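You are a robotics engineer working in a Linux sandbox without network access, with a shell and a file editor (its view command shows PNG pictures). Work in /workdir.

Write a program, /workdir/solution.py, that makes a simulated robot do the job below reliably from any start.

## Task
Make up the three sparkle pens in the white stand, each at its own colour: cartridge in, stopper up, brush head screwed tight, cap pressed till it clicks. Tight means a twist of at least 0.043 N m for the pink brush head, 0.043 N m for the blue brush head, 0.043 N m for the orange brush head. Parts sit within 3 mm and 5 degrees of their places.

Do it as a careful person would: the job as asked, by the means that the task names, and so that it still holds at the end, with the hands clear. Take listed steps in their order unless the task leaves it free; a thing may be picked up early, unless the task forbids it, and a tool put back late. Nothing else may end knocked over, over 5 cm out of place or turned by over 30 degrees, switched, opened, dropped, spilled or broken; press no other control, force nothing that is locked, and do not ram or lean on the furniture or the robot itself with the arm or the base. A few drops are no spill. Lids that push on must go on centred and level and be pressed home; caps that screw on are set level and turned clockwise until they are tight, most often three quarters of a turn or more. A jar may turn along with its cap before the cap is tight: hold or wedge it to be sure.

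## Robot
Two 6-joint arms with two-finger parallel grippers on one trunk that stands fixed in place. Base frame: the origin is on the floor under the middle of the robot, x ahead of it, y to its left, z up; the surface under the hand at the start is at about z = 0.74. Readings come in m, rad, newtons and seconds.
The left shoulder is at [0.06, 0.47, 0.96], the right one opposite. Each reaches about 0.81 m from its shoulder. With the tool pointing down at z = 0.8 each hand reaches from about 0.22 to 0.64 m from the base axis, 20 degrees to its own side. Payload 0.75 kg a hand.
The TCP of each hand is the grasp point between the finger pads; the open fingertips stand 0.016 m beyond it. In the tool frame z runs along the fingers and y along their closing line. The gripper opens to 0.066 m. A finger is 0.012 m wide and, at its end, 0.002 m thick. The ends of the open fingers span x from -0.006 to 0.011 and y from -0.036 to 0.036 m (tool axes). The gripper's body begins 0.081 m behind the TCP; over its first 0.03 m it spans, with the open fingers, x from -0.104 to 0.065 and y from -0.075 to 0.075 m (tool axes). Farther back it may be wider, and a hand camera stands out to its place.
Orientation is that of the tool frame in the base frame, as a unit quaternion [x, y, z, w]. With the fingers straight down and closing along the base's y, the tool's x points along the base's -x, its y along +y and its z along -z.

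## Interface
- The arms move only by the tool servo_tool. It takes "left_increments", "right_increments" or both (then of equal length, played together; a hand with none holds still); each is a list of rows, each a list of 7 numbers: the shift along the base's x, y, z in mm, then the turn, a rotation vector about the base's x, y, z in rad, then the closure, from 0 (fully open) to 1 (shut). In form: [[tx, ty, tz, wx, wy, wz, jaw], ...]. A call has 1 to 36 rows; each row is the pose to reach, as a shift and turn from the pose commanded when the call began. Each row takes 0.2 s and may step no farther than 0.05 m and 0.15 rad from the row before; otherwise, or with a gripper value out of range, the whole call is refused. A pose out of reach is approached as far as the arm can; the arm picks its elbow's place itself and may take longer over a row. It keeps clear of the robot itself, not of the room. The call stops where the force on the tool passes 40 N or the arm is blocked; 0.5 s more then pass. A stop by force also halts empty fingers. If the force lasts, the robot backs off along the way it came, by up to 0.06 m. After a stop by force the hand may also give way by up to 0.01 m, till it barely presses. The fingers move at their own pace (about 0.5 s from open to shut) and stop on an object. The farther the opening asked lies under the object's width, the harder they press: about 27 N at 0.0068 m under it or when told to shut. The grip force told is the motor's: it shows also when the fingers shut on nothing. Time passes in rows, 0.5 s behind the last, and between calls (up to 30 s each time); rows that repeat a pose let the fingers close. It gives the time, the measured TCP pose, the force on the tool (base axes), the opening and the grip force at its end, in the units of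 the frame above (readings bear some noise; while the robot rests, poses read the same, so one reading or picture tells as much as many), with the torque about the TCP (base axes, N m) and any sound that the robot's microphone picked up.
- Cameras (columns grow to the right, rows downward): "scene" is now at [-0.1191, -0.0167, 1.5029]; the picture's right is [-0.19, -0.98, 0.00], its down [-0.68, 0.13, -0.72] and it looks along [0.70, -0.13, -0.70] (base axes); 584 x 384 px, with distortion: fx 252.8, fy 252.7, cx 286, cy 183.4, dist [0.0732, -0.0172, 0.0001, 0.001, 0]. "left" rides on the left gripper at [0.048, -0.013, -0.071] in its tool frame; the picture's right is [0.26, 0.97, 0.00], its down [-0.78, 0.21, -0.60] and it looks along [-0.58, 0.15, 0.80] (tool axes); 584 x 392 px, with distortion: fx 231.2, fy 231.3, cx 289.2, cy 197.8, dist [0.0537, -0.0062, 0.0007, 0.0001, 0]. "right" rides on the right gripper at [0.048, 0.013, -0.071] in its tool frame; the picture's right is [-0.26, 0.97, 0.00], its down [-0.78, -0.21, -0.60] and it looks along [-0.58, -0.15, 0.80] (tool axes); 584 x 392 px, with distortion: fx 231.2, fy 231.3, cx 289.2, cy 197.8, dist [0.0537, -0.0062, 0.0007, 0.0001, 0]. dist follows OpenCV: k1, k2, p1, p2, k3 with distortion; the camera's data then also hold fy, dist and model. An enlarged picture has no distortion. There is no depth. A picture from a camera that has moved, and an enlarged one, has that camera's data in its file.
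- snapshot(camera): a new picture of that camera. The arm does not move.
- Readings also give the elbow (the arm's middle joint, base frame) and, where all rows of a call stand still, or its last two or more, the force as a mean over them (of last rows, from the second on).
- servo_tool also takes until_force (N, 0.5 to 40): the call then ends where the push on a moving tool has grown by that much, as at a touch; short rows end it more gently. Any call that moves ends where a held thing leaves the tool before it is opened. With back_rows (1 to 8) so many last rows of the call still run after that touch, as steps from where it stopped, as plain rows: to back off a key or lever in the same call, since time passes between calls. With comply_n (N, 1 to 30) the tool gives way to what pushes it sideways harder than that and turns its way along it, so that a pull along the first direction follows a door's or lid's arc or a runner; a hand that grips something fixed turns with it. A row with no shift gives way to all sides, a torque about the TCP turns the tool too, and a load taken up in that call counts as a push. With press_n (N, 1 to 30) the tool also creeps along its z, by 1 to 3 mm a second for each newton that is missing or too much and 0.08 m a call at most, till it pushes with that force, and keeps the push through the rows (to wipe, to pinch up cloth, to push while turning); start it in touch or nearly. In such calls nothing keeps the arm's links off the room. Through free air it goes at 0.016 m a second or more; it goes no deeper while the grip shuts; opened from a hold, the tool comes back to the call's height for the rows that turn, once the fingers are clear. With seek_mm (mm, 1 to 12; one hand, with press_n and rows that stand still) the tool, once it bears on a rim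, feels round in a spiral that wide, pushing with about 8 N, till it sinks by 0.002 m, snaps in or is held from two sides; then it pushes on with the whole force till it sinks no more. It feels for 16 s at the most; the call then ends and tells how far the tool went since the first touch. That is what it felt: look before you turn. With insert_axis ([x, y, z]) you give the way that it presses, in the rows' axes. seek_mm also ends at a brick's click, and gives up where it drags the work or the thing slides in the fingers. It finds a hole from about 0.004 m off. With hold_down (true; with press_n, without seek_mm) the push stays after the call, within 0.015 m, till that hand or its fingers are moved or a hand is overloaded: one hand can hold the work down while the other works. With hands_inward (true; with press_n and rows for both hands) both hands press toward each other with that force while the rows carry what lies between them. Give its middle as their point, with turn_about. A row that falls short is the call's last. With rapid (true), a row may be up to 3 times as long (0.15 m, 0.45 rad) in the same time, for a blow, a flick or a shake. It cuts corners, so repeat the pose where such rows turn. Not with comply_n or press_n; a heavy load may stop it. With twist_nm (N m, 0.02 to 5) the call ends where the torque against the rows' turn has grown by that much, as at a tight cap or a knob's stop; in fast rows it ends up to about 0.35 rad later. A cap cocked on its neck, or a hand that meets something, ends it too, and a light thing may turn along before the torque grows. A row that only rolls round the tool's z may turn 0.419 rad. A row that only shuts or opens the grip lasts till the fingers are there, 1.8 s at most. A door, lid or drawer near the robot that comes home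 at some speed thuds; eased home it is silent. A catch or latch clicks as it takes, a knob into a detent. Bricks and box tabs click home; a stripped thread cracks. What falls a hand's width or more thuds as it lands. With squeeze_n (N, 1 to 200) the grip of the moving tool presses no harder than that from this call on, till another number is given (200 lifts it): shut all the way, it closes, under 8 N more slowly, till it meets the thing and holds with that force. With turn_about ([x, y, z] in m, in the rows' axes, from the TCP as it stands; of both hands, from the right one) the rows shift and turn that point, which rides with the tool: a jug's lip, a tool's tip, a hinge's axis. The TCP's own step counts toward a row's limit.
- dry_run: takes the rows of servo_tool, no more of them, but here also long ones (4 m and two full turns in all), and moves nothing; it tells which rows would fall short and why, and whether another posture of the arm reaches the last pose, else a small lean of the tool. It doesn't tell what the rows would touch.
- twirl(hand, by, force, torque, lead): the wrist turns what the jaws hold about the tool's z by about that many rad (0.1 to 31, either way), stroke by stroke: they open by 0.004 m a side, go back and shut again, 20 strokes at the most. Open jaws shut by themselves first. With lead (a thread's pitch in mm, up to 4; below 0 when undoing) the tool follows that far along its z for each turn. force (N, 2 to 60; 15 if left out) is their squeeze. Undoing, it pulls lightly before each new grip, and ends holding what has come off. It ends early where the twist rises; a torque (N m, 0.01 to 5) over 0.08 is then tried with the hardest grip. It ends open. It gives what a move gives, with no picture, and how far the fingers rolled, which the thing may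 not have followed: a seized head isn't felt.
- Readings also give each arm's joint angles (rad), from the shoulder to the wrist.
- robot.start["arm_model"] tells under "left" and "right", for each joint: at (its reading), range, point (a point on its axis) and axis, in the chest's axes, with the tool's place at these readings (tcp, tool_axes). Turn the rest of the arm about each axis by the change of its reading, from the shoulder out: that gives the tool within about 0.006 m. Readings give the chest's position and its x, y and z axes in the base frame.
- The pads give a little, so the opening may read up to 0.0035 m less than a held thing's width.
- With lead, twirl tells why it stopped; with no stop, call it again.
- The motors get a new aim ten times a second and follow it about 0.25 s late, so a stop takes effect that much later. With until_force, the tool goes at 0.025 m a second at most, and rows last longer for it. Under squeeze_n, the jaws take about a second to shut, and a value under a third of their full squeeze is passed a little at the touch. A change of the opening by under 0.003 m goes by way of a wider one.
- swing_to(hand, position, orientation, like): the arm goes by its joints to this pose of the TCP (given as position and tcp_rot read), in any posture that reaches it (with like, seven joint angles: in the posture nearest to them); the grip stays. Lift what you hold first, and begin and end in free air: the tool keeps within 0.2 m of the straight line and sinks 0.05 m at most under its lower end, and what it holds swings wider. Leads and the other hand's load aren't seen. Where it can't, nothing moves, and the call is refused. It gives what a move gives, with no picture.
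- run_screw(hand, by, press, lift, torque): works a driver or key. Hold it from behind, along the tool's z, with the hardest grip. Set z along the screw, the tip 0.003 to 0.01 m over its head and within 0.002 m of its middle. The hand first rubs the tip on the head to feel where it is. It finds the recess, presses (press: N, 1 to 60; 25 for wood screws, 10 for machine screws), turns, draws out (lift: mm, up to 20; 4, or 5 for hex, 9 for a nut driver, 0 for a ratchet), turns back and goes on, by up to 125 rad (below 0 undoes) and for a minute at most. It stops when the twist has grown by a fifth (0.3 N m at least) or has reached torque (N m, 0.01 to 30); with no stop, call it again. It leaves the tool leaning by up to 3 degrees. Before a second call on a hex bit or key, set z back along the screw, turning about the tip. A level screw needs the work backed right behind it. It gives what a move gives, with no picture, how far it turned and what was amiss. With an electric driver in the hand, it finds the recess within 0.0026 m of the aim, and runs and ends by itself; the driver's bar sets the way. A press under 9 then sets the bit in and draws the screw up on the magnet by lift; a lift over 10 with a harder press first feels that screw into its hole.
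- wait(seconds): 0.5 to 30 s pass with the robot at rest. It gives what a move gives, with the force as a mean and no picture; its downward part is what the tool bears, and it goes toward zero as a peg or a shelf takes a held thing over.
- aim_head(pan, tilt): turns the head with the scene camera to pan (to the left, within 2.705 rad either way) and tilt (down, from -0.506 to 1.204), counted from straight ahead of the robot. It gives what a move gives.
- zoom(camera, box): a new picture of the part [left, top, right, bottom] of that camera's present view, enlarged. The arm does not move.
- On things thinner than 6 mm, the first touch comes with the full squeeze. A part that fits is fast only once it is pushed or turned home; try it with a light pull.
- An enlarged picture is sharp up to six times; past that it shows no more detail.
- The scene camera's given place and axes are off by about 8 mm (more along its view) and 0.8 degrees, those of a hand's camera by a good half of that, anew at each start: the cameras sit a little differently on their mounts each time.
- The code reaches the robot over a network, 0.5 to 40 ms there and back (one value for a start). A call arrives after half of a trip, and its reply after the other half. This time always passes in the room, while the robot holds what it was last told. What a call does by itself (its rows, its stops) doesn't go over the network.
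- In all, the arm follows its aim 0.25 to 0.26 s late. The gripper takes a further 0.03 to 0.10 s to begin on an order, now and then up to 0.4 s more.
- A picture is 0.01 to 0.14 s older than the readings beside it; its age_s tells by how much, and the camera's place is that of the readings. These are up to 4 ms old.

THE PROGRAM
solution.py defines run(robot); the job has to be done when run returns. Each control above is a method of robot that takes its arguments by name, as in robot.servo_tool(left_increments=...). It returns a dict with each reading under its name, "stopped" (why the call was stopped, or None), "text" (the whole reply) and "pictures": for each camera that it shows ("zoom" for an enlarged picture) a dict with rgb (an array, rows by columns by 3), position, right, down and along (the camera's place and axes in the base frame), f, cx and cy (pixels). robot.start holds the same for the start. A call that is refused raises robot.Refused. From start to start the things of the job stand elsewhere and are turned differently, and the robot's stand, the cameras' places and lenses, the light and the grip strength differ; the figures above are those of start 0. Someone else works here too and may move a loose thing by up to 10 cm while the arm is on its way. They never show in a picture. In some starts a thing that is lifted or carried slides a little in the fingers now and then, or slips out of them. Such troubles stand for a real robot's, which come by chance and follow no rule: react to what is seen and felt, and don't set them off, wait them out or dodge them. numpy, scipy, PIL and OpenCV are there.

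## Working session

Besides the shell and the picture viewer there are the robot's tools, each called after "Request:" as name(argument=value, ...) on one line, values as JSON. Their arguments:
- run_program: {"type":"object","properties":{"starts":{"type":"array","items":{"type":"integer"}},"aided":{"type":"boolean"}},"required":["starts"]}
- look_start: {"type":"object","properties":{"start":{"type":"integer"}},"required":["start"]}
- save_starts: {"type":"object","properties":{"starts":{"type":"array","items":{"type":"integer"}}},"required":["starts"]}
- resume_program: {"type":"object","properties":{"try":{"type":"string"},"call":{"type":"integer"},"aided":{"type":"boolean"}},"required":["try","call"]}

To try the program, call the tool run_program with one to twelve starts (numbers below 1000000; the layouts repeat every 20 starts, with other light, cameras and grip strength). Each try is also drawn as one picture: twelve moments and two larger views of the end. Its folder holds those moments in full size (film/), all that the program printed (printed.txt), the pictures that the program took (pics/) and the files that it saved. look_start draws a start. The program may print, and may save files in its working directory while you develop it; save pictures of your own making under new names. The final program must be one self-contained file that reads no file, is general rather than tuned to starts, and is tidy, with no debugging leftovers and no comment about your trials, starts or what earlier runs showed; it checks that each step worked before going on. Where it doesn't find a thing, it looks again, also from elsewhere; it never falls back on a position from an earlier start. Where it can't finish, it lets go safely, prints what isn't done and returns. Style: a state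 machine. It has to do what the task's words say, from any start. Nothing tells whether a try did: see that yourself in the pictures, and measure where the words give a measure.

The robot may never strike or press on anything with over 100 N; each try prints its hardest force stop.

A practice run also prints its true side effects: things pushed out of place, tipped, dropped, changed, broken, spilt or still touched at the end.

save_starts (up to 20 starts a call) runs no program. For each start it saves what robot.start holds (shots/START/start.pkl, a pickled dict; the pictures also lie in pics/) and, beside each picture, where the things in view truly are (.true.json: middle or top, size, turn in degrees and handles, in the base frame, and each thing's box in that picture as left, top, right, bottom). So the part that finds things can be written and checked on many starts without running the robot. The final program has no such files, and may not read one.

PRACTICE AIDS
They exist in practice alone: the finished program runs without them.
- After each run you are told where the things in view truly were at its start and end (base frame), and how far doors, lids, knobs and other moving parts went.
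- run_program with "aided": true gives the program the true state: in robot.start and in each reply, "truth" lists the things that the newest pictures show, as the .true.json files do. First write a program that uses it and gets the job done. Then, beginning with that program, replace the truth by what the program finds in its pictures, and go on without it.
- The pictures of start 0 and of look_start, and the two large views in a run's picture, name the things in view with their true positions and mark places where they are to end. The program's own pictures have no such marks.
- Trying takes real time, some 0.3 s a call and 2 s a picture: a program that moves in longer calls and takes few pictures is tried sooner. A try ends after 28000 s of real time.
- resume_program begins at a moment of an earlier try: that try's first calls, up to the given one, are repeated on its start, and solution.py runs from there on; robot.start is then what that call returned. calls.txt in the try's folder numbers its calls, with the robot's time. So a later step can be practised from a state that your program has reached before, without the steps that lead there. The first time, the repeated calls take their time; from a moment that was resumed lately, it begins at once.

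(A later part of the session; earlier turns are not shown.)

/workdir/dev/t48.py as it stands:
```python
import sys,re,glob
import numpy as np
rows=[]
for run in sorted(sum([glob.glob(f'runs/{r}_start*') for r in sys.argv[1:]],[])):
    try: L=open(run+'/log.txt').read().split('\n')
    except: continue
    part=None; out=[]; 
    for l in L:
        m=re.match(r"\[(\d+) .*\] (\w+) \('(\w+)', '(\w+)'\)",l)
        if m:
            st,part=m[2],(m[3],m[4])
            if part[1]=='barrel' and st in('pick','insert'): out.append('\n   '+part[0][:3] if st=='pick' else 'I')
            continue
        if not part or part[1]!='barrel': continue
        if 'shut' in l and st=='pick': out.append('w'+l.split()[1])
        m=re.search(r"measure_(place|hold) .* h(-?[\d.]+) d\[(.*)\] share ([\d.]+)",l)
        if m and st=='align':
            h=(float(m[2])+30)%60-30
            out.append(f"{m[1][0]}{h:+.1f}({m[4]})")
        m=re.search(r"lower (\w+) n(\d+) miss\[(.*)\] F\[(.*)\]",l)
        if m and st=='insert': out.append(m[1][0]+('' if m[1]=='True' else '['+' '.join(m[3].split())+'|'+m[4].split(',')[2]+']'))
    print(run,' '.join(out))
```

Request:
run_program(starts=[207,111,116,105,58,35], aided=true)

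```text
start 207: the program ran to its end; ended at 570 s after 476 calls; force stops 0; side effects: none; picture: runs/042_start207/film.png
truly, at the start (base frame, m): pink pen barrel middle [0.47, 0.18, 0.797], turned -90.0 degrees; pink ink cartridge middle [0.34, 0.125, 0.793], turned -90.0 degrees; blue pen barrel middle [0.47, 0.125, 0.797], turned -76.0 degrees; blue ink cartridge middle [0.34, 0.235, 0.793], turned -90.0 degrees; orange pen barrel middle [0.47, 0.235, 0.797], turned -110.0 degrees; orange ink cartridge middle [0.34, 0.18, 0.793], turned -90.0 degrees; pink brush head middle [0.47, -0.366, 0.776], turned 33.0 degrees; pink brush cap middle [0.418, -0.225, 0.77], turned 1.0 degrees; blue brush head middle [0.458, -0.194, 0.776], turned 21.0 degrees; blue brush cap middle [0.398, -0.341, 0.77], turned 172.0 degrees; orange brush head middle [0.468, -0.274, 0.776], turned 91.0 degrees; orange brush cap middle [0.416, -0.171, 0.77], turned 167.0 degrees; black project board middle [0.4, -0.03, 0.756], turned -90.0 degrees; pen stand middle [0.44, -0.03, 0.767], turned -90.0 degrees
truly, at the end (base frame, m): pink pen barrel middle [0.44, 0.021, 0.803], turned -90.0 degrees; pink ink cartridge middle [0.44, 0.021, 0.813], turned -106.0 degrees; blue pen barrel middle [0.44, -0.03, 0.803], turned -150.0 degrees; blue ink cartridge middle [0.44, -0.03, 0.813], turned 44.0 degrees; orange pen barrel middle [0.44, -0.08, 0.803], turned -30.0 degrees; orange ink cartridge middle [0.439, -0.08, 0.813], turned 77.0 degrees; pink brush head middle [0.47, -0.366, 0.776], turned 33.0 degrees; pink brush cap middle [0.418, -0.225, 0.77], turned 1.0 degrees; blue brush head middle [0.458, -0.194, 0.776], turned 21.0 degrees; blue brush cap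 middle [0.398, -0.341, 0.77], turned 172.0 degrees; orange brush head middle [0.468, -0.274, 0.776], turned 91.0 degrees; orange brush cap middle [0.416, -0.171, 0.77], turned 167.0 degrees; pen stand middle [0.44, -0.029, 0.767], turned -90.0 degrees; black project board middle [0.4, -0.03, 0.756], turned -90.0 degrees; sparkle pen leaflet middle [0.704, 0.057, 0.873], turned -90.0 degrees; address label middle [0.526, 0.41, 0.815], turned -90.0 degrees
truly, parts that move: red mailer right front ear turns from 90 (shut) to 0 (open) degrees: -0 at the start, -0 to -0 on the way, -0 at the end; red mailer right outer wall turns from 90 (shut) to 0 (open) degrees: -0 at the start, -0 to -0 on the way, -0 at the end; red mailer right wall top turns from 90 (shut) to 0 (open) degrees: 0 at the start, 0 to 0 on the way, 0 at the end; red mailer front wall turns from 90 (shut) to 0 (open) degrees: 0 at the start, 0 to 0 on the way, 0 at the end; red mailer right inner wall turns from 90 (shut) to 0 (open) degrees: 0 at the start, 0 to 0 on the way, 0 at the end
orange barrel: in place
blue barrel: in place
pink barrel: in place
orange cartridge: in place
blue cartridge: in place
pink cartridge: in place
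Not done: pink head, pink cap, blue head, blue cap, orange head, orange cap

start 111: the program ran to its end; ended at 641 s after 567 calls; force stops 0; side effects: none; picture: runs/042_start111/film.png
truly, at the start (base frame, m): pink pen barrel middle [0.52, 0.28, 0.797], turned -90.0 degrees; pink ink cartridge middle [0.39, 0.225, 0.793], turned -90.0 degrees; blue pen barrel middle [0.52, 0.225, 0.797], turned -76.0 degrees; blue ink cartridge middle [0.39, 0.335, 0.793], turned -90.0 degrees; orange pen barrel middle [0.52, 0.335, 0.797], turned -110.0 degrees; orange ink cartridge middle [0.39, 0.28, 0.793], turned -90.0 degrees; pink brush head middle [0.472, -0.168, 0.776], turned 51.0 degrees; pink brush cap middle [0.34, -0.117, 0.77], turned 15.0 degrees; blue brush head middle [0.551, 0.03, 0.776], turned -16.0 degrees; blue brush cap middle [0.391, -0.163, 0.77], turned 113.0 degrees; orange brush head middle [0.558, -0.126, 0.776], turned -121.0 degrees; orange brush cap middle [0.42, 0.027, 0.77], turned 60.0 degrees; pen stand middle [0.49, 0.07, 0.767], turned -90.0 degrees; black project board middle [0.45, 0.07, 0.756], turned -90.0 degrees; address label middle [0.576, 0.51, 0.815], turned -90.0 degrees; label feeder middle [0.616, 0.51, 0.777], turned -90.0 degrees
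truly, at the end (base frame, m): pink pen barrel middle [0.489, 0.12, 0.803], turned -150.0 degrees; pink ink cartridge middle [0.489, 0.12, 0.813], turned -92.0 degrees; blue pen barrel middle [0.489, 0.07, 0.803], turned -150.0 degrees; blue ink cartridge middle [0.489, 0.071, 0.813], turned -167.0 degrees; orange pen barrel middle [0.489, 0.02, 0.803], turned -90.0 degrees; orange ink cartridge middle [0.49, 0.021, 0.813], turned 119.0 degrees; pink brush head middle [0.472, -0.168, 0.776], turned 51.0 degrees; pink brush cap middle [0.34, -0.117, 0.77], turned 15.0 degrees; blue brush head middle [0.359, -0.022, 0.776], turned -45.0 degrees; blue brush cap middle [0.391, -0.163, 0.77], turned 113.0 degrees; orange brush head middle [0.558, -0.126, 0.776], turned -121.0 degrees; orange brush cap middle [0.42, 0.027, 0.77], turned 60.0 degrees; pen stand middle [0.489, 0.071, 0.767], turned -90.0 degrees; black project board middle [0.45, 0.07, 0.756], turned -90.0 degrees; sparkle pen leaflet middle [0.75, 0.018, 0.873], turned -91.0 degrees; address label middle [0.576, 0.51, 0.815], turned -90.0 degrees
truly, parts that move: red mailer right front ear turns from 90 (shut) to 0 (open) degrees: -0 at the start, -0 to -0 on the way, -0 at the end; red mailer right inner wall turns from 90 (shut) to 0 (open) degrees: 0 at the start, 0 to 0 on the way, 0 at the end; red mailer right wall top turns from 90 (shut) to 0 (open) degrees: 0 at the start, 0 to 0 on the way, 0 at the end; red mailer right outer wall turns from 90 (shut) to 0 (open) degrees: -0 at the start, -0 to -0 on the way, -0 at the end
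orange barrel: in place
blue barrel: in place
pink barrel: in place
orange cartridge: in place
blue cartridge: in place
pink cartridge: in place
Not done: pink head, pink cap, blue head, blue cap, orange head, orange cap

start 116: the program ran to its end; ended at 624 s after 553 calls; force stops 0; side effects: none; picture: runs/042_start116/film.png
truly, at the start (base frame, m): pink pen barrel middle [0.47, 0.18, 0.797], turned -90.0 degrees; pink ink cartridge middle [0.34, 0.125, 0.793], turned -90.0 degrees; blue pen barrel middle [0.47, 0.125, 0.797], turned -76.0 degrees; blue ink cartridge middle [0.34, 0.235, 0.793], turned -90.0 degrees; orange pen barrel middle [0.47, 0.235, 0.797], turned -110.0 degrees; orange ink cartridge middle [0.34, 0.18, 0.793], turned -90.0 degrees; pink brush head middle [0.524, -0.301, 0.776], turned -32.0 degrees; pink brush cap middle [0.396, -0.243, 0.77], turned -53.0 degrees; blue brush head middle [0.438, -0.194, 0.776], turned 28.0 degrees; blue brush cap middle [0.284, -0.281, 0.77], turned -177.0 degrees; orange brush head middle [0.517, -0.246, 0.776], turned 83.0 degrees; orange brush cap middle [0.302, -0.135, 0.77], turned -48.0 degrees; pen stand middle [0.44, -0.03, 0.767], turned -90.0 degrees; black project board middle [0.4, -0.03, 0.756], turned -90.0 degrees; address label middle [0.526, 0.41, 0.815], turned -90.0 degrees; sparkle pen leaflet middle [0.706, -0.11, 0.873], turned -88.0 degrees
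truly, at the end (base frame, m): pink pen barrel middle [0.44, 0.021, 0.803], turned -90.0 degrees; pink ink cartridge middle [0.44, 0.021, 0.813], turned -90.0 degrees; blue pen barrel middle [0.44, -0.029, 0.803], turned -150.0 degrees; blue ink cartridge middle [0.44, -0.029, 0.813], turned 42.0 degrees; orange pen barrel middle [0.44, -0.08, 0.803], turned -90.0 degrees; orange ink cartridge middle [0.44, -0.079, 0.813], turned 46.0 degrees; pink brush head middle [0.524, -0.301, 0.776], turned -32.0 degrees; pink brush cap middle [0.396, -0.243, 0.77], turned -53.0 degrees; blue brush head middle [0.438, -0.194, 0.776], turned 28.0 degrees; blue brush cap middle [0.284, -0.281, 0.77], turned -177.0 degrees; orange brush head middle [0.517, -0.246, 0.776], turned 83.0 degrees; orange brush cap middle [0.302, -0.135, 0.77], turned -48.0 degrees; pen stand middle [0.44, -0.029, 0.767], turned -90.0 degrees; black project board middle [0.4, -0.03, 0.756], turned -90.0 degrees; sparkle pen leaflet middle [0.706, -0.11, 0.873], turned -88.0 degrees; address label middle [0.526, 0.41, 0.815], turned -90.0 degrees
truly, parts that move: red mailer right front ear turns from 90 (shut) to 0 (open) degrees: -0 at the start, -0 to -0 on the way, -0 at the end; red mailer right outer wall turns from 90 (shut) to 0 (open) degrees: -0 at the start, -0 to -0 on the way, -0 at the end; red mailer right wall top turns from 90 (shut) to 0 (open) degrees: 0 at the start, 0 to 0 on the way, 0 at the end; red mailer right inner wall turns from 90 (shut) to 0 (open) degrees: 0 at the start, 0 to 0 on the way, 0 at the end
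orange barrel: in place
blue barrel: in place
pink barrel: in place
orange cartridge: in place
blue cartridge: in place
pink cartridge: in place
Not done: pink head, pink cap, blue head, blue cap, orange head, orange cap

start 105: the program ran to its end; ended at 663 s after 595 calls; force stops 0; side effects: none; picture: runs/042_start105/film.png
truly, at the start (base frame, m): pink pen barrel middle [0.42, 0.13, 0.797], turned -90.0 degrees; pink ink cartridge middle [0.29, 0.075, 0.793], turned -90.0 degrees; blue pen barrel middle [0.42, 0.075, 0.797], turned -76.0 degrees; blue ink cartridge middle [0.29, 0.185, 0.793], turned -90.0 degrees; orange pen barrel middle [0.42, 0.185, 0.797], turned -110.0 degrees; orange ink cartridge middle [0.29, 0.13, 0.793], turned -90.0 degrees; pink brush head middle [0.477, -0.355, 0.776], turned 136.0 degrees; pink brush cap middle [0.27, -0.291, 0.77], turned 16.0 degrees; blue brush head middle [0.331, -0.275, 0.776], turned -102.0 degrees; blue brush cap middle [0.277, -0.383, 0.77], turned -153.0 degrees; orange brush head middle [0.377, -0.317, 0.776], turned -45.0 degrees; orange brush cap middle [0.315, -0.17, 0.77], turned 36.0 degrees; pen stand middle [0.39, -0.08, 0.767], turned -90.0 degrees; black project board middle [0.35, -0.08, 0.756], turned -90.0 degrees; address label middle [0.475, 0.36, 0.815], turned -90.0 degrees
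truly, at the end (base frame, m): pink pen barrel middle [0.39, -0.029, 0.803], turned -150.0 degrees; pink ink cartridge middle [0.39, -0.03, 0.813], turned -108.0 degrees; blue pen barrel middle [0.39, -0.079, 0.803], turned -150.0 degrees; blue ink cartridge middle [0.39, -0.079, 0.813], turned 109.0 degrees; orange pen barrel middle [0.39, -0.129, 0.803], turned -30.0 degrees; orange ink cartridge middle [0.39, -0.129, 0.813], turned -129.0 degrees; pink brush head middle [0.477, -0.355, 0.776], turned 136.0 degrees; pink brush cap middle [0.27, -0.291, 0.77], turned 16.0 degrees; blue brush head middle [0.331, -0.275, 0.776], turned -102.0 degrees; blue brush cap middle [0.277, -0.383, 0.77], turned -153.0 degrees; orange brush head middle [0.377, -0.317, 0.776], turned -45.0 degrees; orange brush cap middle [0.315, -0.17, 0.77], turned 36.0 degrees; pen stand middle [0.39, -0.079, 0.767], turned -90.0 degrees; black project board middle [0.35, -0.08, 0.756], turned -90.0 degrees; sparkle pen leaflet middle [0.683, -0.001, 0.873], turned -79.0 degrees; address label middle [0.475, 0.36, 0.815], turned -90.0 degrees
truly, parts that move: red mailer right outer wall turns from 90 (shut) to 0 (open) degrees: -0 at the start, -0 to -0 on the way, -0 at the end; red mailer front wall turns from 90 (shut) to 0 (open) degrees: 0 at the start, 0 to 0 on the way, 0 at the end; red mailer right front ear turns from 90 (shut) to 0 (open) degrees: -0 at the start, -0 to -0 on the way, -0 at the end; red mailer right inner wall turns from 90 (shut) to 0 (open) degrees: 0 at the start, 0 to 0 on the way, 0 at the end; red mailer right wall top turns from 90 (shut) to 0 (open) degrees: 0 at the start, 0 to 0 on the way, 0 at the end; red mailer right back ear turns from 90 (shut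) to 0 (open) degrees: 0 at the start, 0 to 0 on the way, 0 at the end
orange barrel: in place
blue barrel: in place
pink barrel: in place
orange cartridge: in place
blue cartridge: in place
pink cartridge: in place
Not done: pink head, pink cap, blue head, blue cap, orange head, orange cap

start 58: the program ran to its end; ended at 669 s after 608 calls; force stops 0; side effects: none; picture: runs/042_start58/film.png
truly, at the start (base frame, m): pink pen barrel middle [0.47, 0.23, 0.797], turned -90.0 degrees; pink ink cartridge middle [0.34, 0.175, 0.793], turned -90.0 degrees; blue pen barrel middle [0.47, 0.175, 0.797], turned -76.0 degrees; blue ink cartridge middle [0.34, 0.285, 0.793], turned -90.0 degrees; orange pen barrel middle [0.47, 0.285, 0.797], turned -110.0 degrees; orange ink cartridge middle [0.34, 0.23, 0.793], turned -90.0 degrees; pink brush head middle [0.518, -0.229, 0.776], turned -174.0 degrees; pink brush cap middle [0.414, -0.17, 0.77], turned -127.0 degrees; blue brush head middle [0.455, -0.088, 0.776], turned -32.0 degrees; blue brush cap middle [0.42, -0.207, 0.77], turned 57.0 degrees; orange brush head middle [0.596, -0.158, 0.749], turned 91.0 degrees; orange brush cap middle [0.37, -0.13, 0.77], turned 38.0 degrees; pen stand middle [0.44, 0.02, 0.767], turned -90.0 degrees; black project board middle [0.4, 0.02, 0.756], turned -90.0 degrees; address label middle [0.526, 0.46, 0.815], turned -90.0 degrees; label feeder middle [0.566, 0.46, 0.777], turned -90.0 degrees
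truly, at the end (base frame, m): pink pen barrel middle [0.44, 0.07, 0.803], turned -90.0 degrees; pink ink cartridge middle [0.44, 0.071, 0.813], turned -135.0 degrees; blue pen barrel middle [0.44, 0.02, 0.803], turned -150.0 degrees; blue ink cartridge middle [0.439, 0.021, 0.813], turned 107.0 degrees; orange pen barrel middle [0.439, -0.029, 0.803], turned -90.0 degrees; orange ink cartridge middle [0.439, -0.029, 0.813], turned 38.0 degrees; pink brush head middle [0.518, -0.229, 0.776], turned -174.0 degrees; pink brush cap middle [0.414, -0.17, 0.77], turned -127.0 degrees; blue brush head middle [0.455, -0.088, 0.776], turned -32.0 degrees; blue brush cap middle [0.42, -0.207, 0.77], turned 57.0 degrees; orange brush head middle [0.596, -0.158, 0.749], turned 91.0 degrees; orange brush cap middle [0.37, -0.13, 0.77], turned 38.0 degrees; pen stand middle [0.439, 0.021, 0.767], turned -90.0 degrees; black project board middle [0.4, 0.02, 0.756], turned -90.0 degrees; sparkle pen leaflet middle [0.722, -0.006, 0.873], turned -93.0 degrees; address label middle [0.526, 0.46, 0.815], turned -90.0 degrees
truly, parts that move: red mailer right front ear turns from 90 (shut) to 0 (open) degrees: -0 at the start, -0 to -0 on the way, -0 at the end; red mailer right wall top turns from 90 (shut) to 0 (open) degrees: 0 at the start, 0 to 0 on the way, 0 at the end; red mailer right outer wall turns from 90 (shut) to 0 (open) degrees: -0 at the start, -0 to -0 on the way, -0 at the end; red mailer right inner wall turns from 90 (shut) to 0 (open) degrees: 0 at the start, 0 to 0 on the way, 0 at the end
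orange barrel: in place
blue barrel: in place
pink barrel: in place
orange cartridge: in place
blue cartridge: in place
pink cartridge: in place
Not done: pink head, pink cap, blue head, blue cap, orange head, orange cap

start 35: the program ran to its end; ended at 637 s after 513 calls; force stops 0; side effects: none; picture: runs/042_start35/film.png
truly, at the start (base frame, m): pink pen barrel middle [0.42, 0.13, 0.797], turned -90.0 degrees; pink ink cartridge middle [0.29, 0.075, 0.793], turned -90.0 degrees; blue pen barrel middle [0.42, 0.075, 0.797], turned -76.0 degrees; blue ink cartridge middle [0.29, 0.185, 0.793], turned -90.0 degrees; orange pen barrel middle [0.42, 0.185, 0.797], turned -110.0 degrees; orange ink cartridge middle [0.29, 0.13, 0.793], turned -90.0 degrees; pink brush head middle [0.441, -0.477, 0.749], turned 163.0 degrees; pink brush cap middle [0.324, -0.311, 0.77], turned -147.0 degrees; blue brush head middle [0.475, -0.256, 0.776], turned -115.0 degrees; blue brush cap middle [0.291, -0.383, 0.77], turned 165.0 degrees; orange brush head middle [0.462, -0.334, 0.776], turned 148.0 degrees; orange brush cap middle [0.322, -0.19, 0.77], turned 94.0 degrees; pen stand middle [0.39, -0.08, 0.767], turned -90.0 degrees; black project board middle [0.35, -0.08, 0.756], turned -90.0 degrees; sparkle pen leaflet middle [0.663, -0.049, 0.873], turned -92.0 degrees; address label middle [0.475, 0.36, 0.815], turned -90.0 degrees
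truly, at the end (base frame, m): pink pen barrel middle [0.39, -0.029, 0.803], turned -150.0 degrees; pink ink cartridge middle [0.39, -0.029, 0.813], turned -79.0 degrees; blue pen barrel middle [0.39, -0.08, 0.803], turned -150.0 degrees; blue ink cartridge middle [0.39, -0.08, 0.813], turned 101.0 degrees; orange pen barrel middle [0.39, -0.13, 0.803], turned -30.0 degrees; orange ink cartridge middle [0.39, -0.129, 0.813], turned -85.0 degrees; pink brush head middle [0.441, -0.477, 0.749], turned 163.0 degrees; pink brush cap middle [0.324, -0.311, 0.77], turned -147.0 degrees; blue brush head middle [0.475, -0.256, 0.776], turned -115.0 degrees; blue brush cap middle [0.291, -0.383, 0.77], turned 165.0 degrees; orange brush head middle [0.462, -0.334, 0.776], turned 148.0 degrees; orange brush cap middle [0.322, -0.19, 0.77], turned 94.0 degrees; pen stand middle [0.39, -0.08, 0.767], turned -90.0 degrees; black project board middle [0.35, -0.08, 0.756], turned -90.0 degrees; sparkle pen leaflet middle [0.663, -0.049, 0.873], turned -92.0 degrees; address label middle [0.475, 0.36, 0.815], turned -90.0 degrees
truly, parts that move: red mailer right outer wall turns from 90 (shut) to 0 (open) degrees: -0 at the start, -0 to -0 on the way, -0 at the end; red mailer front wall turns from 90 (shut) to 0 (open) degrees: 0 at the start, 0 to 0 on the way, 0 at the end; red mailer right front ear turns from 90 (shut) to 0 (open) degrees: -0 at the start, -0 to -0 on the way, -0 at the end; red mailer right inner wall turns from 90 (shut) to 0 (open) degrees: 0 at the start, 0 to 0 on the way, 0 at the end; red mailer right wall top turns from 90 (shut) to 0 (open) degrees: 0 at the start, 0 to 0 on the way, 0 at the end; red mailer right back ear turns from 90 (shut)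 to 0 (open) degrees: 0 at the start, 0 to 0 on the way, 0 at the end
orange barrel: in place
blue barrel: in place
pink barrel: in place
orange cartridge: in place
blue cartridge: in place
pink cartridge: in place
Not done: pink head, pink cap, blue head, blue cap, orange head, orange cap
```

```bash
cd /workdir && python3 dev/t48.py 042 | cut -c1-200; for r in runs/042_*; do echo $r; grep "TR low False\|EXC" $r/log.txt | sed 's/\[0\.[^]]*\]//' | cut -c1-170; done
```

```text
runs/042_start105 
   ora w16.5 p+1.0(0.94) h-2.4(0.71) I T T T 
   blu w16.1 p+0.9(0.88) h+2.5(0.70) I T T T T F[-0. -0.6 -1.8| 1.4] T 
   pin w16.4 p+0.9(0.89) h+4.0(0.77) I T T T T T
runs/042_start111 
   ora w16.5 p+0.0(0.91) h-2.5(0.82) I T T T T T 
   blu w16.2 p+0.0(0.90) h+2.3(0.79) I T T T T 
   pin w16.4 p+0.0(0.84) h+5.6(0.71) I T T T
runs/042_start116 
   ora w16.3 p+0.9(0.87) h+0.5(0.76) I T T T T 
   blu w16.5 p+1.0(0.83) h+3.2(0.77) I T T T 
   pin w16.4 p+0.9(0.78) h+2.2(0.64) I T T T T
runs/042_start207 
   ora w16.5 p+0.0(0.89) h+3.4(0.83) I T T T 
   blu w16.3 p+0.0(0.88) h+2.9(0.82) I T T T 
   pin w16.1 p-0.1(0.81) h+0.6(0.71) I T T T
runs/042_start35 
   ora w16.3 p+0.0(0.90) h+1.4(0.79) I T T T T T 
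   blu w16.5 p+0.0(0.89) h+0.8(0.77) I T T T 
   pin w16.2 p+0.0(0.85) h+0.5(0.69) I T T T T
runs/042_start58 
   ora w16.2 p+0.0(0.86) h+0.4(0.76) I T T T T T T 
   blu w16.1 p-0.1(0.88) h+4.2(0.77) I T F[-1.2 0.6 -7.8| 1.6] p+0.0(0.89) h+4.4(0.78) I T T T T T 
   pin w16.5 p-0.1(0.84) h+6.4(0.72) I T T T T
runs/042_start105
   TR low False true yaw -1.0 tilt 2 foot 0.772  | believed yaw -0.4 tool yaw -0.4 ax [-1.4  0.6] foot [ 0.   0.6 -8.7] left h-60 t31
runs/042_start111
runs/042_start116
runs/042_start207
runs/042_start35
runs/042_start58
   TR low False true yaw -1.0 tilt 1 foot 0.779  | believed yaw -0.2 tool yaw -0.2 ax [-0.5  0.6] foot [ 1.2 -0.6 -2.9] left h-60 t26
```

```bash
cd /workdir; ls; ls src dev | head -120; wc -l src/*; grep -n "give" src/*.py | head -40
```

```text
__pycache__
build.sh
dev
mont.py
pics
runs
shots
solution.py
src
start0
t1.py
t2.py
t3.py
t4.py
t5.py
t6.py
t7.py
t8.py
tab.py
v
dev:
arm.py
arm_old.py
armfit.pkl
base.py
c_sight_v1.py
cam.py
cmd.pkl
e1.py
e10.py
e11.py
e12.py
e13.py
e14.py
e15.py
e16.py
e2.py
e3.py
e4.py
e5.py
e6.py
e7.py
e8.py
e9.py
ed.py
final_038.py
grid.py
h.py
kin.py
lint.py
log.py
m.png
mont.py
off.py
off2.py
plot.py
showfit.py
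simarm.py
src_026
src_032
src_033
src_036
src_037
t1.py
t10.py
t11.py
t12.py
t13.py
t14.py
t15.py
t16.py
t17.py
t18.py
t19.py
t2.py
t20.py
t21.py
t22.py
t23.py
t24.py
t25.py
t26.py
t27.py
t28.py
t29.py
t3.py
t30.py
t31.py
t32.py
t33.py
t34.py
t35.py
t36.py
t37.py
t38.py
t39.py
t4.py
t40.py
t41.py
t42.py
t43.py
t44.py
t45.py
t46.py
t47.py
t48.py
t49.py
t5.py
t50.py
t6.py
t7.py
t8.py
t9.py
x1.py
x2.py
x_spin.py

src:
a_geom.py
b_arm.py
c_sight.py
d_room.py
e_job.py
  299 src/a_geom.py
  250 src/b_arm.py
  335 src/c_sight.py
  104 src/d_room.py
  768 src/e_job.py
 1756 total
src/b_arm.py:122:        """A picture posed with the help of the grid; an enlarged one round the points where some are given."""
src/b_arm.py:224:    def lower(self, target, in_tool, step=4 * MM, give=7 * MM, steer=1.0):
src/b_arm.py:239:            if unanswered > give or force > min(free_force + 7, 20):
src/e_job.py:115:        """The fixtures, the stand, the parts but for those to ignore, and hands at the given poses."""
src/e_job.py:203:        free = arm.lower(grasp, point, step=7 * MM, give=9 * MM)
src/e_job.py:559:        arm.lower(shifted(tool, -1 * MM * UP), point, give=5 * MM, steer=0.6)
src/e_job.py:629:            arm.lower(gate, foot, give=12 * MM)
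src/e_job.py:642:            arm.lower(self.holding_at(how.release), foot, step=7 * MM, steer=0.4, give=10 * MM)
src/e_job.py:747:            arm.lower(at_height(arm.tool, BOARD_Z), self.plan.grip.point, give=5 * MM)
```

```bash
cd /workdir; cat src/e_job.py | sed -n 1,400p
```

```text
# ---------------------------------------------------------------- the job

class Handling(NamedTuple):
    """How a kind of part is gripped and put in. The last four are heights of its foot."""
    height: float           # of the grip above the part's foot
    high: float             # of a grip with the fingertips, for tight spots
    point: np.ndarray       # where the grip lies in the tool's frame
    opening: float
    squeeze: float
    play: float             # how far astray it may come to its place
    entry: float            # where it can first touch there
    caught: float           # where it is surely in
    release: float          # where it is let go
    seat: float             # where it rests then


def handling(height, high, point, opening, squeeze, play, *levels):
    return Handling(height * MM, high * MM, np.array(point) * MM, opening * MM, squeeze, play * MM,
                    *(BOARD_Z + np.array(levels) * MM))


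HANDLING = {
    "barrel": handling(66, 78, (4.5, 0, 5), 34, 25, 0.65, 30, 24, 8, 6),
    "cartridge": handling(77.5, 80, (5, 0, 9), 24, 14, 0.9, 99, 86, 37, 20.5),
    "head": handling(14, 29.5, (5, 0, 9), 34, 18, 0.9, 102.5, 97.5, 92, 93),
    "cap": handling(26, 34, (5, 0, 7), 32, 27, 1.5, 136, 118, 111, 108),
}
FINGERTIP = np.array([7.5, 0, 13]) * MM
HOVER = 25 * MM                     # a held part is measured this far above its place
THREAD, PITCH = 900, 2 * MM         # degrees from the thread's start to its end; its advance in a turn
NEAR_END = 120                      # the twist is felt from this many degrees before the thread's end to as many after
OVERTURN = THREAD + 540             # by this turn the fingers have long been slipping on a tight head
TIGHT_TORQUE = 0.043
SCREW_OPENING = 40 * MM
ACROSS_FLATS = 17.4 * MM            # a wider grip on a barrel is on its corners, where it may roll
ATTEMPTS = 8


class Grip(NamedTuple):
    tool: np.ndarray
    point: np.ndarray       # where the part's axis is gripped, in the tool's frame
    opening: float
    radius: float           # of the part there


class Plan(NamedTuple):
    merit: float
    arm: Arm
    grip: Grip
    goal: np.ndarray        # the part's pose where it is let go
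    aside: bool             # the goal is only a better place to take it from


def standoff(tool):
    """The pose from which the open fingers go round a part, and to which they leave it."""
    return shifted(tool, 25 * MM * UP - 35 * MM * tool[:3, 2])


def at_height(frame, z):
    return shifted(frame, (z - frame[2, 3]) * UP)


def around(frame, low, high, radius):
    """The corners of a box round a stretch of a part's axis."""
    return apply(frame, list(product((-radius, radius), (-radius, radius), (low, high))))


class Job:
    """The state machine: each state is a method that returns the next state."""

    def __init__(self, robot):
        self.robot = robot
        self.arms = [Arm(robot, "left"), Arm(robot, "right")]
        self.board = self.stand = self.scene_fix = None
        self.sockets, self.loose, self.mounted = {}, {}, {}
        self.fixtures = np.zeros((0, 4))
        self.steps, self.done, self.failures = [], set(), Counter()
        self.part = self.plan = self.taken_from = None
        self.examined = self.misses = self.turned = 0
        self.felt_home = False
        self.dice = np.random.default_rng(0)

    def run(self):
        state, mishaps = self.clear_view, 0
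        while state and mishaps < 80:
            try:
                state = state()
            except (Trouble, self.robot.Refused) as trouble:
                print(f"{' '.join(self.part or ['setting up'])}: {trouble}")
                self.failures[self.part] += 1
                state, mishaps = self.recover, mishaps + 1
        missing = [f"{colour} {kind}" for colour, kind in product(TINTS, SHAPES) if (colour, kind) not in self.done]
        print("Not done: " + ", ".join(missing) if missing else "All three pens are made up.")

    # what is known of the room

    @property
    def shape(self):
        return SHAPES[self.part[1]]

    @property
    def handling(self):
        return HANDLING[self.part[1]]

    def whim(self):
        """A little chance in each choice once something has gone wrong, so that it is not done the same way again."""
        return self.dice.uniform(0, 2 * min(self.failures[self.part] + self.misses // 2, 3))

    def other(self, arm):
        return self.arms[arm is self.arms[0]]

    def surroundings(self, hands=(), ignore=(), hand_balls=HAND_BALLS):
        """The fixtures, the stand, the parts but for those to ignore, and hands at the given poses."""
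        top = apply(self.stand, lattice(STAND_HALF - 2 * MM, 8 * MM)).reshape(-1, 3) - 3 * MM * UP
        balls = [self.fixtures, np.c_[top, np.full(len(top), 3 * MM)]]
        balls += [SHAPES[part[1]].balls(frame) for part, frame in {**self.loose, **self.mounted}.items()
                  if part not in ignore]
        balls += [np.c_[apply(tool, hand_balls[:, :3]), hand_balls[:, 3]] for tool in hands]
        return Surroundings(self.board, np.concatenate(balls))

    def due(self, part):
        """Whether the part that comes before this one in its pen is in place."""
        before = dict(zip(list(SHAPES)[1:], SHAPES)).get(part[1])
        return before is None or (part[0], before) in self.done

    def foreseen(self):
        """The job as it will be when all three pens stand with their heads on."""
        later = copy(self)
        later.mounted = {(colour, kind): at_height(upright(apply(self.stand, socket)), HANDLING[kind].seat)
                         for colour, socket in self.sockets.items() for kind in ("barrel", "head")}
        return later

    def pen(self):
        return [part for part in self.mounted if part[0] == self.part[0]]

    def place(self):
        """The point over which the present part goes in."""
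        colour, kind = self.part
        if kind == "barrel":
            return apply(self.stand, self.sockets[colour])
        if kind == "cap":
            return apply(self.mounted[colour, "head"], 25 * MM * UP)
        return apply(self.mounted[colour, "barrel"], SHAPES["barrel"].length * UP)

    def spot(self, view, colour, kinds, centre, reach):
        """The loose parts of one colour in a picture; its label and its other known parts are passed over."""
        label = np.array(list(product((-30, -11), (-19, 19), (2, -20)))) * MM + self.sockets[colour]
        known = [apply(self.stand, label)]
        for (tint, kind), frame in {**self.loose, **self.mounted}.items():
            if tint == colour and kind not in kinds:
                known.append(around(frame, 0, SHAPES[kind].length + 2 * MM, SHAPES[kind].radius + 1 * MM))
        return find_parts(view, self.board, colour, kinds, known, centre, reach)

    def refine(self, views, frame, spin=0.15):
        """The present part's pose, from pictures that show it at rest near frame."""
        lying, barrel = is_lying(frame), self.part[1] == "barrel"
        rise = 1.5 if lying or frame[2, 3] > BOARD_Z + 2 * MM else 0.2
        spread = doubt(np.array([2.5, 2.5, rise]) * MM, 0.03 if lying else 0.012, spin if lying or barrel else 1e-4)
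        return fit_outline(views, self.shape.shown(self.part[0], frame), frame, spread)

    def best_fit(self, views, guesses):
        spins = [upright(np.zeros(3), spin) for spin in ((0, 20, 40) if self.part[1] == "barrel" else [0])]
        return max((self.refine(views, guess @ spin) for guess, spin in product(guesses, spins)),
                   key=lambda fit: fit.support)

    def locate(self, views, frame):
        """The present part's pose, from pictures of where it was last seen. It may stand, lie or lean."""
        (colour, kind), shape, guesses = self.part, self.shape, [frame]
        for view in views:
            for guess in self.spot(view, colour, [kind], apply(frame, shape.middle), 0.06).values():
                guesses += [guess, *leaning(guess, shape, view.eye)] if shape.long and is_lying(guess) else [guess]
        fit = self.best_fit(views, guesses)
        if shape.long and is_lying(fit.frame):
            fit = self.best_fit(views, [fit.frame, end_for_end(fit.frame, shape)])
        if fit.share < 0.35:
            del self.loose[self.part]
            raise Trouble("it is not where it was seen")
        return fit.frame

    def view_of(self, arm, frame, margin):
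        return arm.look(self.board, around(frame, -margin, self.shape.length + margin, self.shape.radius + margin))

    # moving about

    def go(self, arm, target):
        if np.abs(gap(target, arm.tool)).max() > 0.012:
            arm.travel(self.surroundings([self.other(arm).tool]).route(arm, target))

    def parked(self, arm):
        return tool_pose(np.array([0.30, arm.sign * 0.56, 1.08]), arm.sign * 10, 0)

    def park(self, *arms):
        for arm in sorted(arms, key=lambda arm: -arm.sign * arm.tool[1, 3]):
            self.go(arm, self.parked(arm))

    def reach_round(self, arm, grasp, point):
        """From the stand-off, bring the open fingers round a part."""
        above = at_height(grasp, arm.tool[2, 3] - 15 * MM)
        arm.travel([above])
        arm.settle(above, point, within=1.5 * MM, height=4 * MM, tries=6)
        free = arm.lower(grasp, point, step=7 * MM, give=9 * MM)
        if arm.miss(grasp, point)[2] < -5 * MM:
            raise Trouble("the fingers met something")
        if free:
            arm.settle(grasp, point, within=1.4 * MM, height=2 * MM, angle=0.03, tries=5)
        arm.relax()

    def let_go(self, arm):
        arm.carried = None
        arm.relax()
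        arm.set_jaws(self.handling.opening)
        arm.travel([shifted(arm.tool, 20 * MM * UP), standoff(arm.tool)], pace=12 * MM)

    def watch(self, worker, tools, point):
        """Bring the other hand's camera to where it sees the point from across the worker's."""
        arm, ignore = self.other(worker), self.pen() + [self.part]
        room, sight = self.surroundings(tools), self.surroundings(tools[:1], ignore, HAND_BALLS[2:])
        along = heading_of(point - apply(tools[0], worker.mount[:3, 3]))
        options = []
        for heading, elevation, distance in product(range(-180, 180, 15), (30, 42), (0.19, 0.23, 0.28, 0.34)):
            tool, across = camera_on(arm, point, heading, elevation, distance), abs(np.sin(np.radians(heading - along)))
            if across > 0.4 and sight.in_sight(apply(tool, arm.mount[:3, 3]), point):
                merit = room.merit(arm, [tool], OPENING, enough=50 * MM)
                stays = np.abs(gap(tool, arm.tool)).max() < 0.06
                merit += 12 * across - 30 * distance + elevation / 12 + 3 * stays + self.whim()
                options.append((merit, tool, stays))
        best = best_of(options)
        if best is None:
            self.park(arm)
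            return [worker]
        if not best[2]:
            self.go(arm, best[1])
        if arm.jaw:
            arm.set_jaws(OPENING)
        return [worker, arm]

    # planning

    def grips(self, frame, makeshift):
        """The grips with level jaws on the present part. A makeshift one only serves to move it out of a tight spot."""
        how, lying = self.handling, is_lying(frame)
        holds = [(how.height, how.point, how.opening, self.shape.radius)]
        if makeshift:
            for height in np.linspace(7 * MM, how.height, 4 if self.shape.long else 2) if lying else [how.high]:
                radius = self.shape.radius_at(height - 4 * MM * (not lying))
                holds.append((height, how.point if lying else FINGERTIP, 2 * radius + 10 * MM, radius))
        for height, point, opening, radius in holds:
            if lying:
                ways = product(heading_of(frame[:3, 2]) + np.array([0, 180]), range(-40, 51, 5))
            else:
                step = 60 if self.part[1] == "barrel" else 15
                ways = product(heading_of(frame[:3, 0]) + np.arange(0, 360, step), range(15, 51, 5))
            for heading, tilt in ways:
                if lying:
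                    lean = np.radians(abs(tilt))
                    depth = (0.72 * self.shape.radius - 5 * MM * np.sin(lean)) / np.cos(lean)
                    point = np.array([how.point[0], 0, max(how.point[2], 17 * MM - depth)])
                yield Grip(tool_pose(apply(frame, height * UP), heading, tilt, point), point, opening, radius)

    def picks(self, frame, makeshift=False):
        """(merit, arm, grip) for every way to pick the present part up, the best first."""
        room, options = self.surroundings(ignore=[self.part]), []
        for arm, grip in product(self.arms, list(self.grips(frame, makeshift))):
            tools = [grip.tool, standoff(grip.tool), shifted(grip.tool, 35 * MM * UP)]
            merit = room.merit(arm, tools, grip.opening) - 2 * (grip.opening < self.handling.opening)
            options.append((merit + self.whim(), arm, grip))
        return sorted((option for option in options if np.isfinite(option[0])), key=lambda option: -option[0])

    def shut_in(self, part):
        """Whether the pens, once they stand, will keep the hands from a small part that can be taken now."""
        frame, now = self.loose[part], copy(self)
        if SHAPES[part[1]].long or self.failures[part] > 3 or np.linalg.norm((frame - self.stand)[:3, 3]) > 0.16:
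            return False
        now.part = part
        present, later = [max((pick[0] for pick in job.picks(frame, True)), default=-np.inf)
                          for job in (now, now.foreseen())]
        return later < min(5, present - 2)

    def goals(self, room, arm, held):
        """(merit, pose) for every way round in which the arm can put the part in, held so."""
        how = self.handling
        for spin in heading_of(self.stand[:3, 0]) + np.arange(0, 360, 60 if self.part[1] == "barrel" else 15):
            goal = at_height(upright(self.place(), spin), how.release)
            last = goal @ inverse(held)
            tools = [last, standoff(last), at_height(goal, how.entry + HOVER + 8 * MM) @ inverse(held)]
            yield room.merit(arm, tools, how.opening) + self.whim(), goal

    def plan_direct(self, frame):
        """The best way to take the present part from frame to its place in one grip."""
        room, plans, tried = self.surroundings(ignore=self.pen() + [self.part]), [], set()
        for merit, arm, grip in self.picks(frame):
            held = inverse(grip.tool) @ frame
            lean = np.degrees(np.arctan2(-held[0, 2], -held[2, 2]))
            if (arm.side, round(lean / 5)) not in tried and abs(lean) < 96:
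                tried.add((arm.side, round(lean / 5)))
                plans += [Plan(merit + onward - abs(lean - 28) / 12, arm, grip, goal, False)
                          for onward, goal in self.goals(room, arm, held)]
        return best_of(plans)

    def free_poses(self, arm, frame, held):
        """Poses on open board at which the arm can put the part down as it lay, the best first."""
        room, middle = self.surroundings(ignore=[self.part]), apply(frame, self.shape.middle)
        places = apply(self.board, lattice(BOARD_HALF - 50 * MM, 30 * MM)).reshape(-1, 3)
        space = np.minimum(cdist(places[:, :2], room.balls[:, :2]).min(1), places[:, 0] - DECK_EDGE - 40 * MM)
        liking = np.minimum(space, 70 * MM) - 0.1 * np.linalg.norm(places - [0.36, arm.sign * 0.12, BOARD_Z], axis=1)
        rise, options = self.shape.middle[2], []
        if is_lying(frame):
            rise, axis = self.shape.radius, frame[:3, 2]
            frame = turned_about(frame, np.cross(axis, unit(axis * [1, 1, 0])), middle)
        for place, spin in product(places[np.argsort(-liking)[:8]], np.radians(range(0, 360, 30))):
            goal = shifted(turned_about(frame, UP * spin, middle), place + rise * UP - middle)
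            tool = goal @ inverse(held)
            tools = [tool, standoff(tool), shifted(tool, HOVER * UP)]
            options.append((room.merit(arm, tools, self.handling.opening) + self.whim(), goal))
        return sorted((option for option in options if np.isfinite(option[0])), key=lambda option: -option[0])

    def plan_aside(self, frame):
        """A way to move the present part to where it can be taken from in one grip."""
        picks = sorted(self.picks(frame, True), key=lambda pick: -pick[0] - 6 * abs(pick[2].tool[2, 2]))
        then = self if self.due(self.part) else self.foreseen()
        for _, arm, grip in picks[:3]:
            plans = []
            for _, goal in self.free_poses(arm, frame, inverse(grip.tool) @ frame)[:24]:
                onward = then.plan_direct(goal)
                if onward:
                    plans.append(Plan(onward.merit, arm, grip, goal, True))
            if plans:
                return best_of(plans)
        return None

    def viewpoints(self, frame):
        """(merit, arm, two poses) to examine the part from: a lying cap end on, other lying parts from the side."""
        room, sight = self.surroundings(), self.surroundings(ignore=[self.part])
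        middle, along, kind = apply(frame, self.shape.middle), heading_of(frame[:3, 2]), self.part[1]
        headings = (along, along + 180) if kind == "cap" and is_lying(frame) else range(0, 360, 20)
        sides = (-22.5, 22.5) if kind == "barrel" else (-15, 15)    # two widths 45 degrees apart tell a hexagon's turn
        for arm, heading, elevation, distance in product(self.arms, headings, (35, 48), (0.17, 0.21, 0.26)):
            tools = [camera_on(arm, middle, heading + side, elevation, distance) for side in sides]
            clear = sum(sight.in_sight(apply(tool, arm.mount[:3, 3]), middle + 8 * MM * UP) for tool in tools)
            across = is_lying(frame) * abs(np.sin(np.radians(heading - along)))
            merit = room.merit(arm, tools, OPENING, enough=30 * MM) + 4 * clear + 8 * across - 40 * distance
            yield merit + self.whim(), arm, tools

    def plan_strokes(self, centre):
        """The arm, and its tool's poses through the longest clear clockwise stroke about the head."""
        how, room, options = self.handling, self.surroundings(ignore=self.pen()), []
        for arm, tilt in product(self.arms, range(15, 51, 5)):
            tools = [tool_pose(centre, heading, tilt, how.point) for heading in range(180, -180, -10)]
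            merits = [room.merit(arm, [tool], SCREW_OPENING) for tool in tools]
            for first, count in product(range(36), range(4, 11)):
                chosen = np.arange(first, first + count) % 36
                merit = min(merits[k] for k in chosen) + 12 * np.log(count - 1) - abs(tilt - 28) / 12
                options.append((merit, arm, [tools[k] for k in chosen]))
        for merit, arm, tools in sorted(options, key=lambda option: -option[0]):
            if np.isfinite(merit + room.merit(arm, [standoff(tools[0]), standoff(tools[-1])], SCREW_OPENING)):
                return arm, tools
        raise Trouble("neither hand can turn it")

    # states: setting up

    def clear_view(self):
        for arm in self.arms:
            arm.set_jaws(OPENING)
            arm.travel([at_height(arm.tool, 1.05), self.parked(arm)])
        return self.find_board

    def find_board(self):
        """Find the board, and by its grid how the scene camera truly points."""
        ahead = np.array([0.42, 0.0, BOARD_Z])
        for pan, tilt in ((0, 0.85), (0.3, 0.85), (-0.3, 0.85), (0, 1.0), (0, 0.7)):
            self.robot.aim_head(pan=pan, tilt=tilt)
            wide = View(self.robot.snapshot(camera="scene")["pictures"]["scene"])
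            wide.balance(upright(ahead))
            board, contrast = find_rectangle(wide, -wide.paint("wood"), ahead, 0.24, BOARD_HALF, 4 * MM, range(-10, 11))
            view = panorama(self.robot, wide, board)
            fit = fit_grid(view, board, True) if contrast > 0.2 else None
            if fit:
                view.frame = fit[0]
                view.balance(board)
                heading = heading_of(board[:3, 0])
                seen = find_rectangle(view, -view.paint("wood"), board[:3, 3], 0.24, BOARD_HALF, 4 * MM, [heading])[0]
                cells = np.round(apply(inverse(board), seen[:3, 3]) / GRID) * GRID
                shift = (view.told[:3, 3] - view.eye) * [1, 1, 0]
                self.board = upright(apply(board, cells) + shift, heading)
                self.scene_fix = shifted(view.frame, shift) @ inverse(view.told)
                view.frame = self.scene_fix @ view.told
                if self.find_stand(view):
                    self.take_stock(view)
                    return self.calibrate
        raise Trouble("the board with the stand is not to be seen")

    def find_stand(self, view):
        """Note where the stand is, and which socket has which colour. False where it does not show."""
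        centre, headings = at_height(self.board, STAND_Z)[:3, 3], heading_of(self.board[:3, 0]) + np.arange(-45, 46, 3)
        stand, contrast = find_rectangle(view, -view.paint("dim"), centre, 0.12, STAND_HALF, 2 * MM, headings)
        stand = max((stand, turned_about(stand, np.pi * UP, stand[:3, 3])), key=lambda s: label_colours(view, s).sum())
        labels = label_colours(view, stand)
        if contrast < 0.2 or labels.max(0).min() < 0.4 or len(set(labels.argmax(0))) < 3:
```

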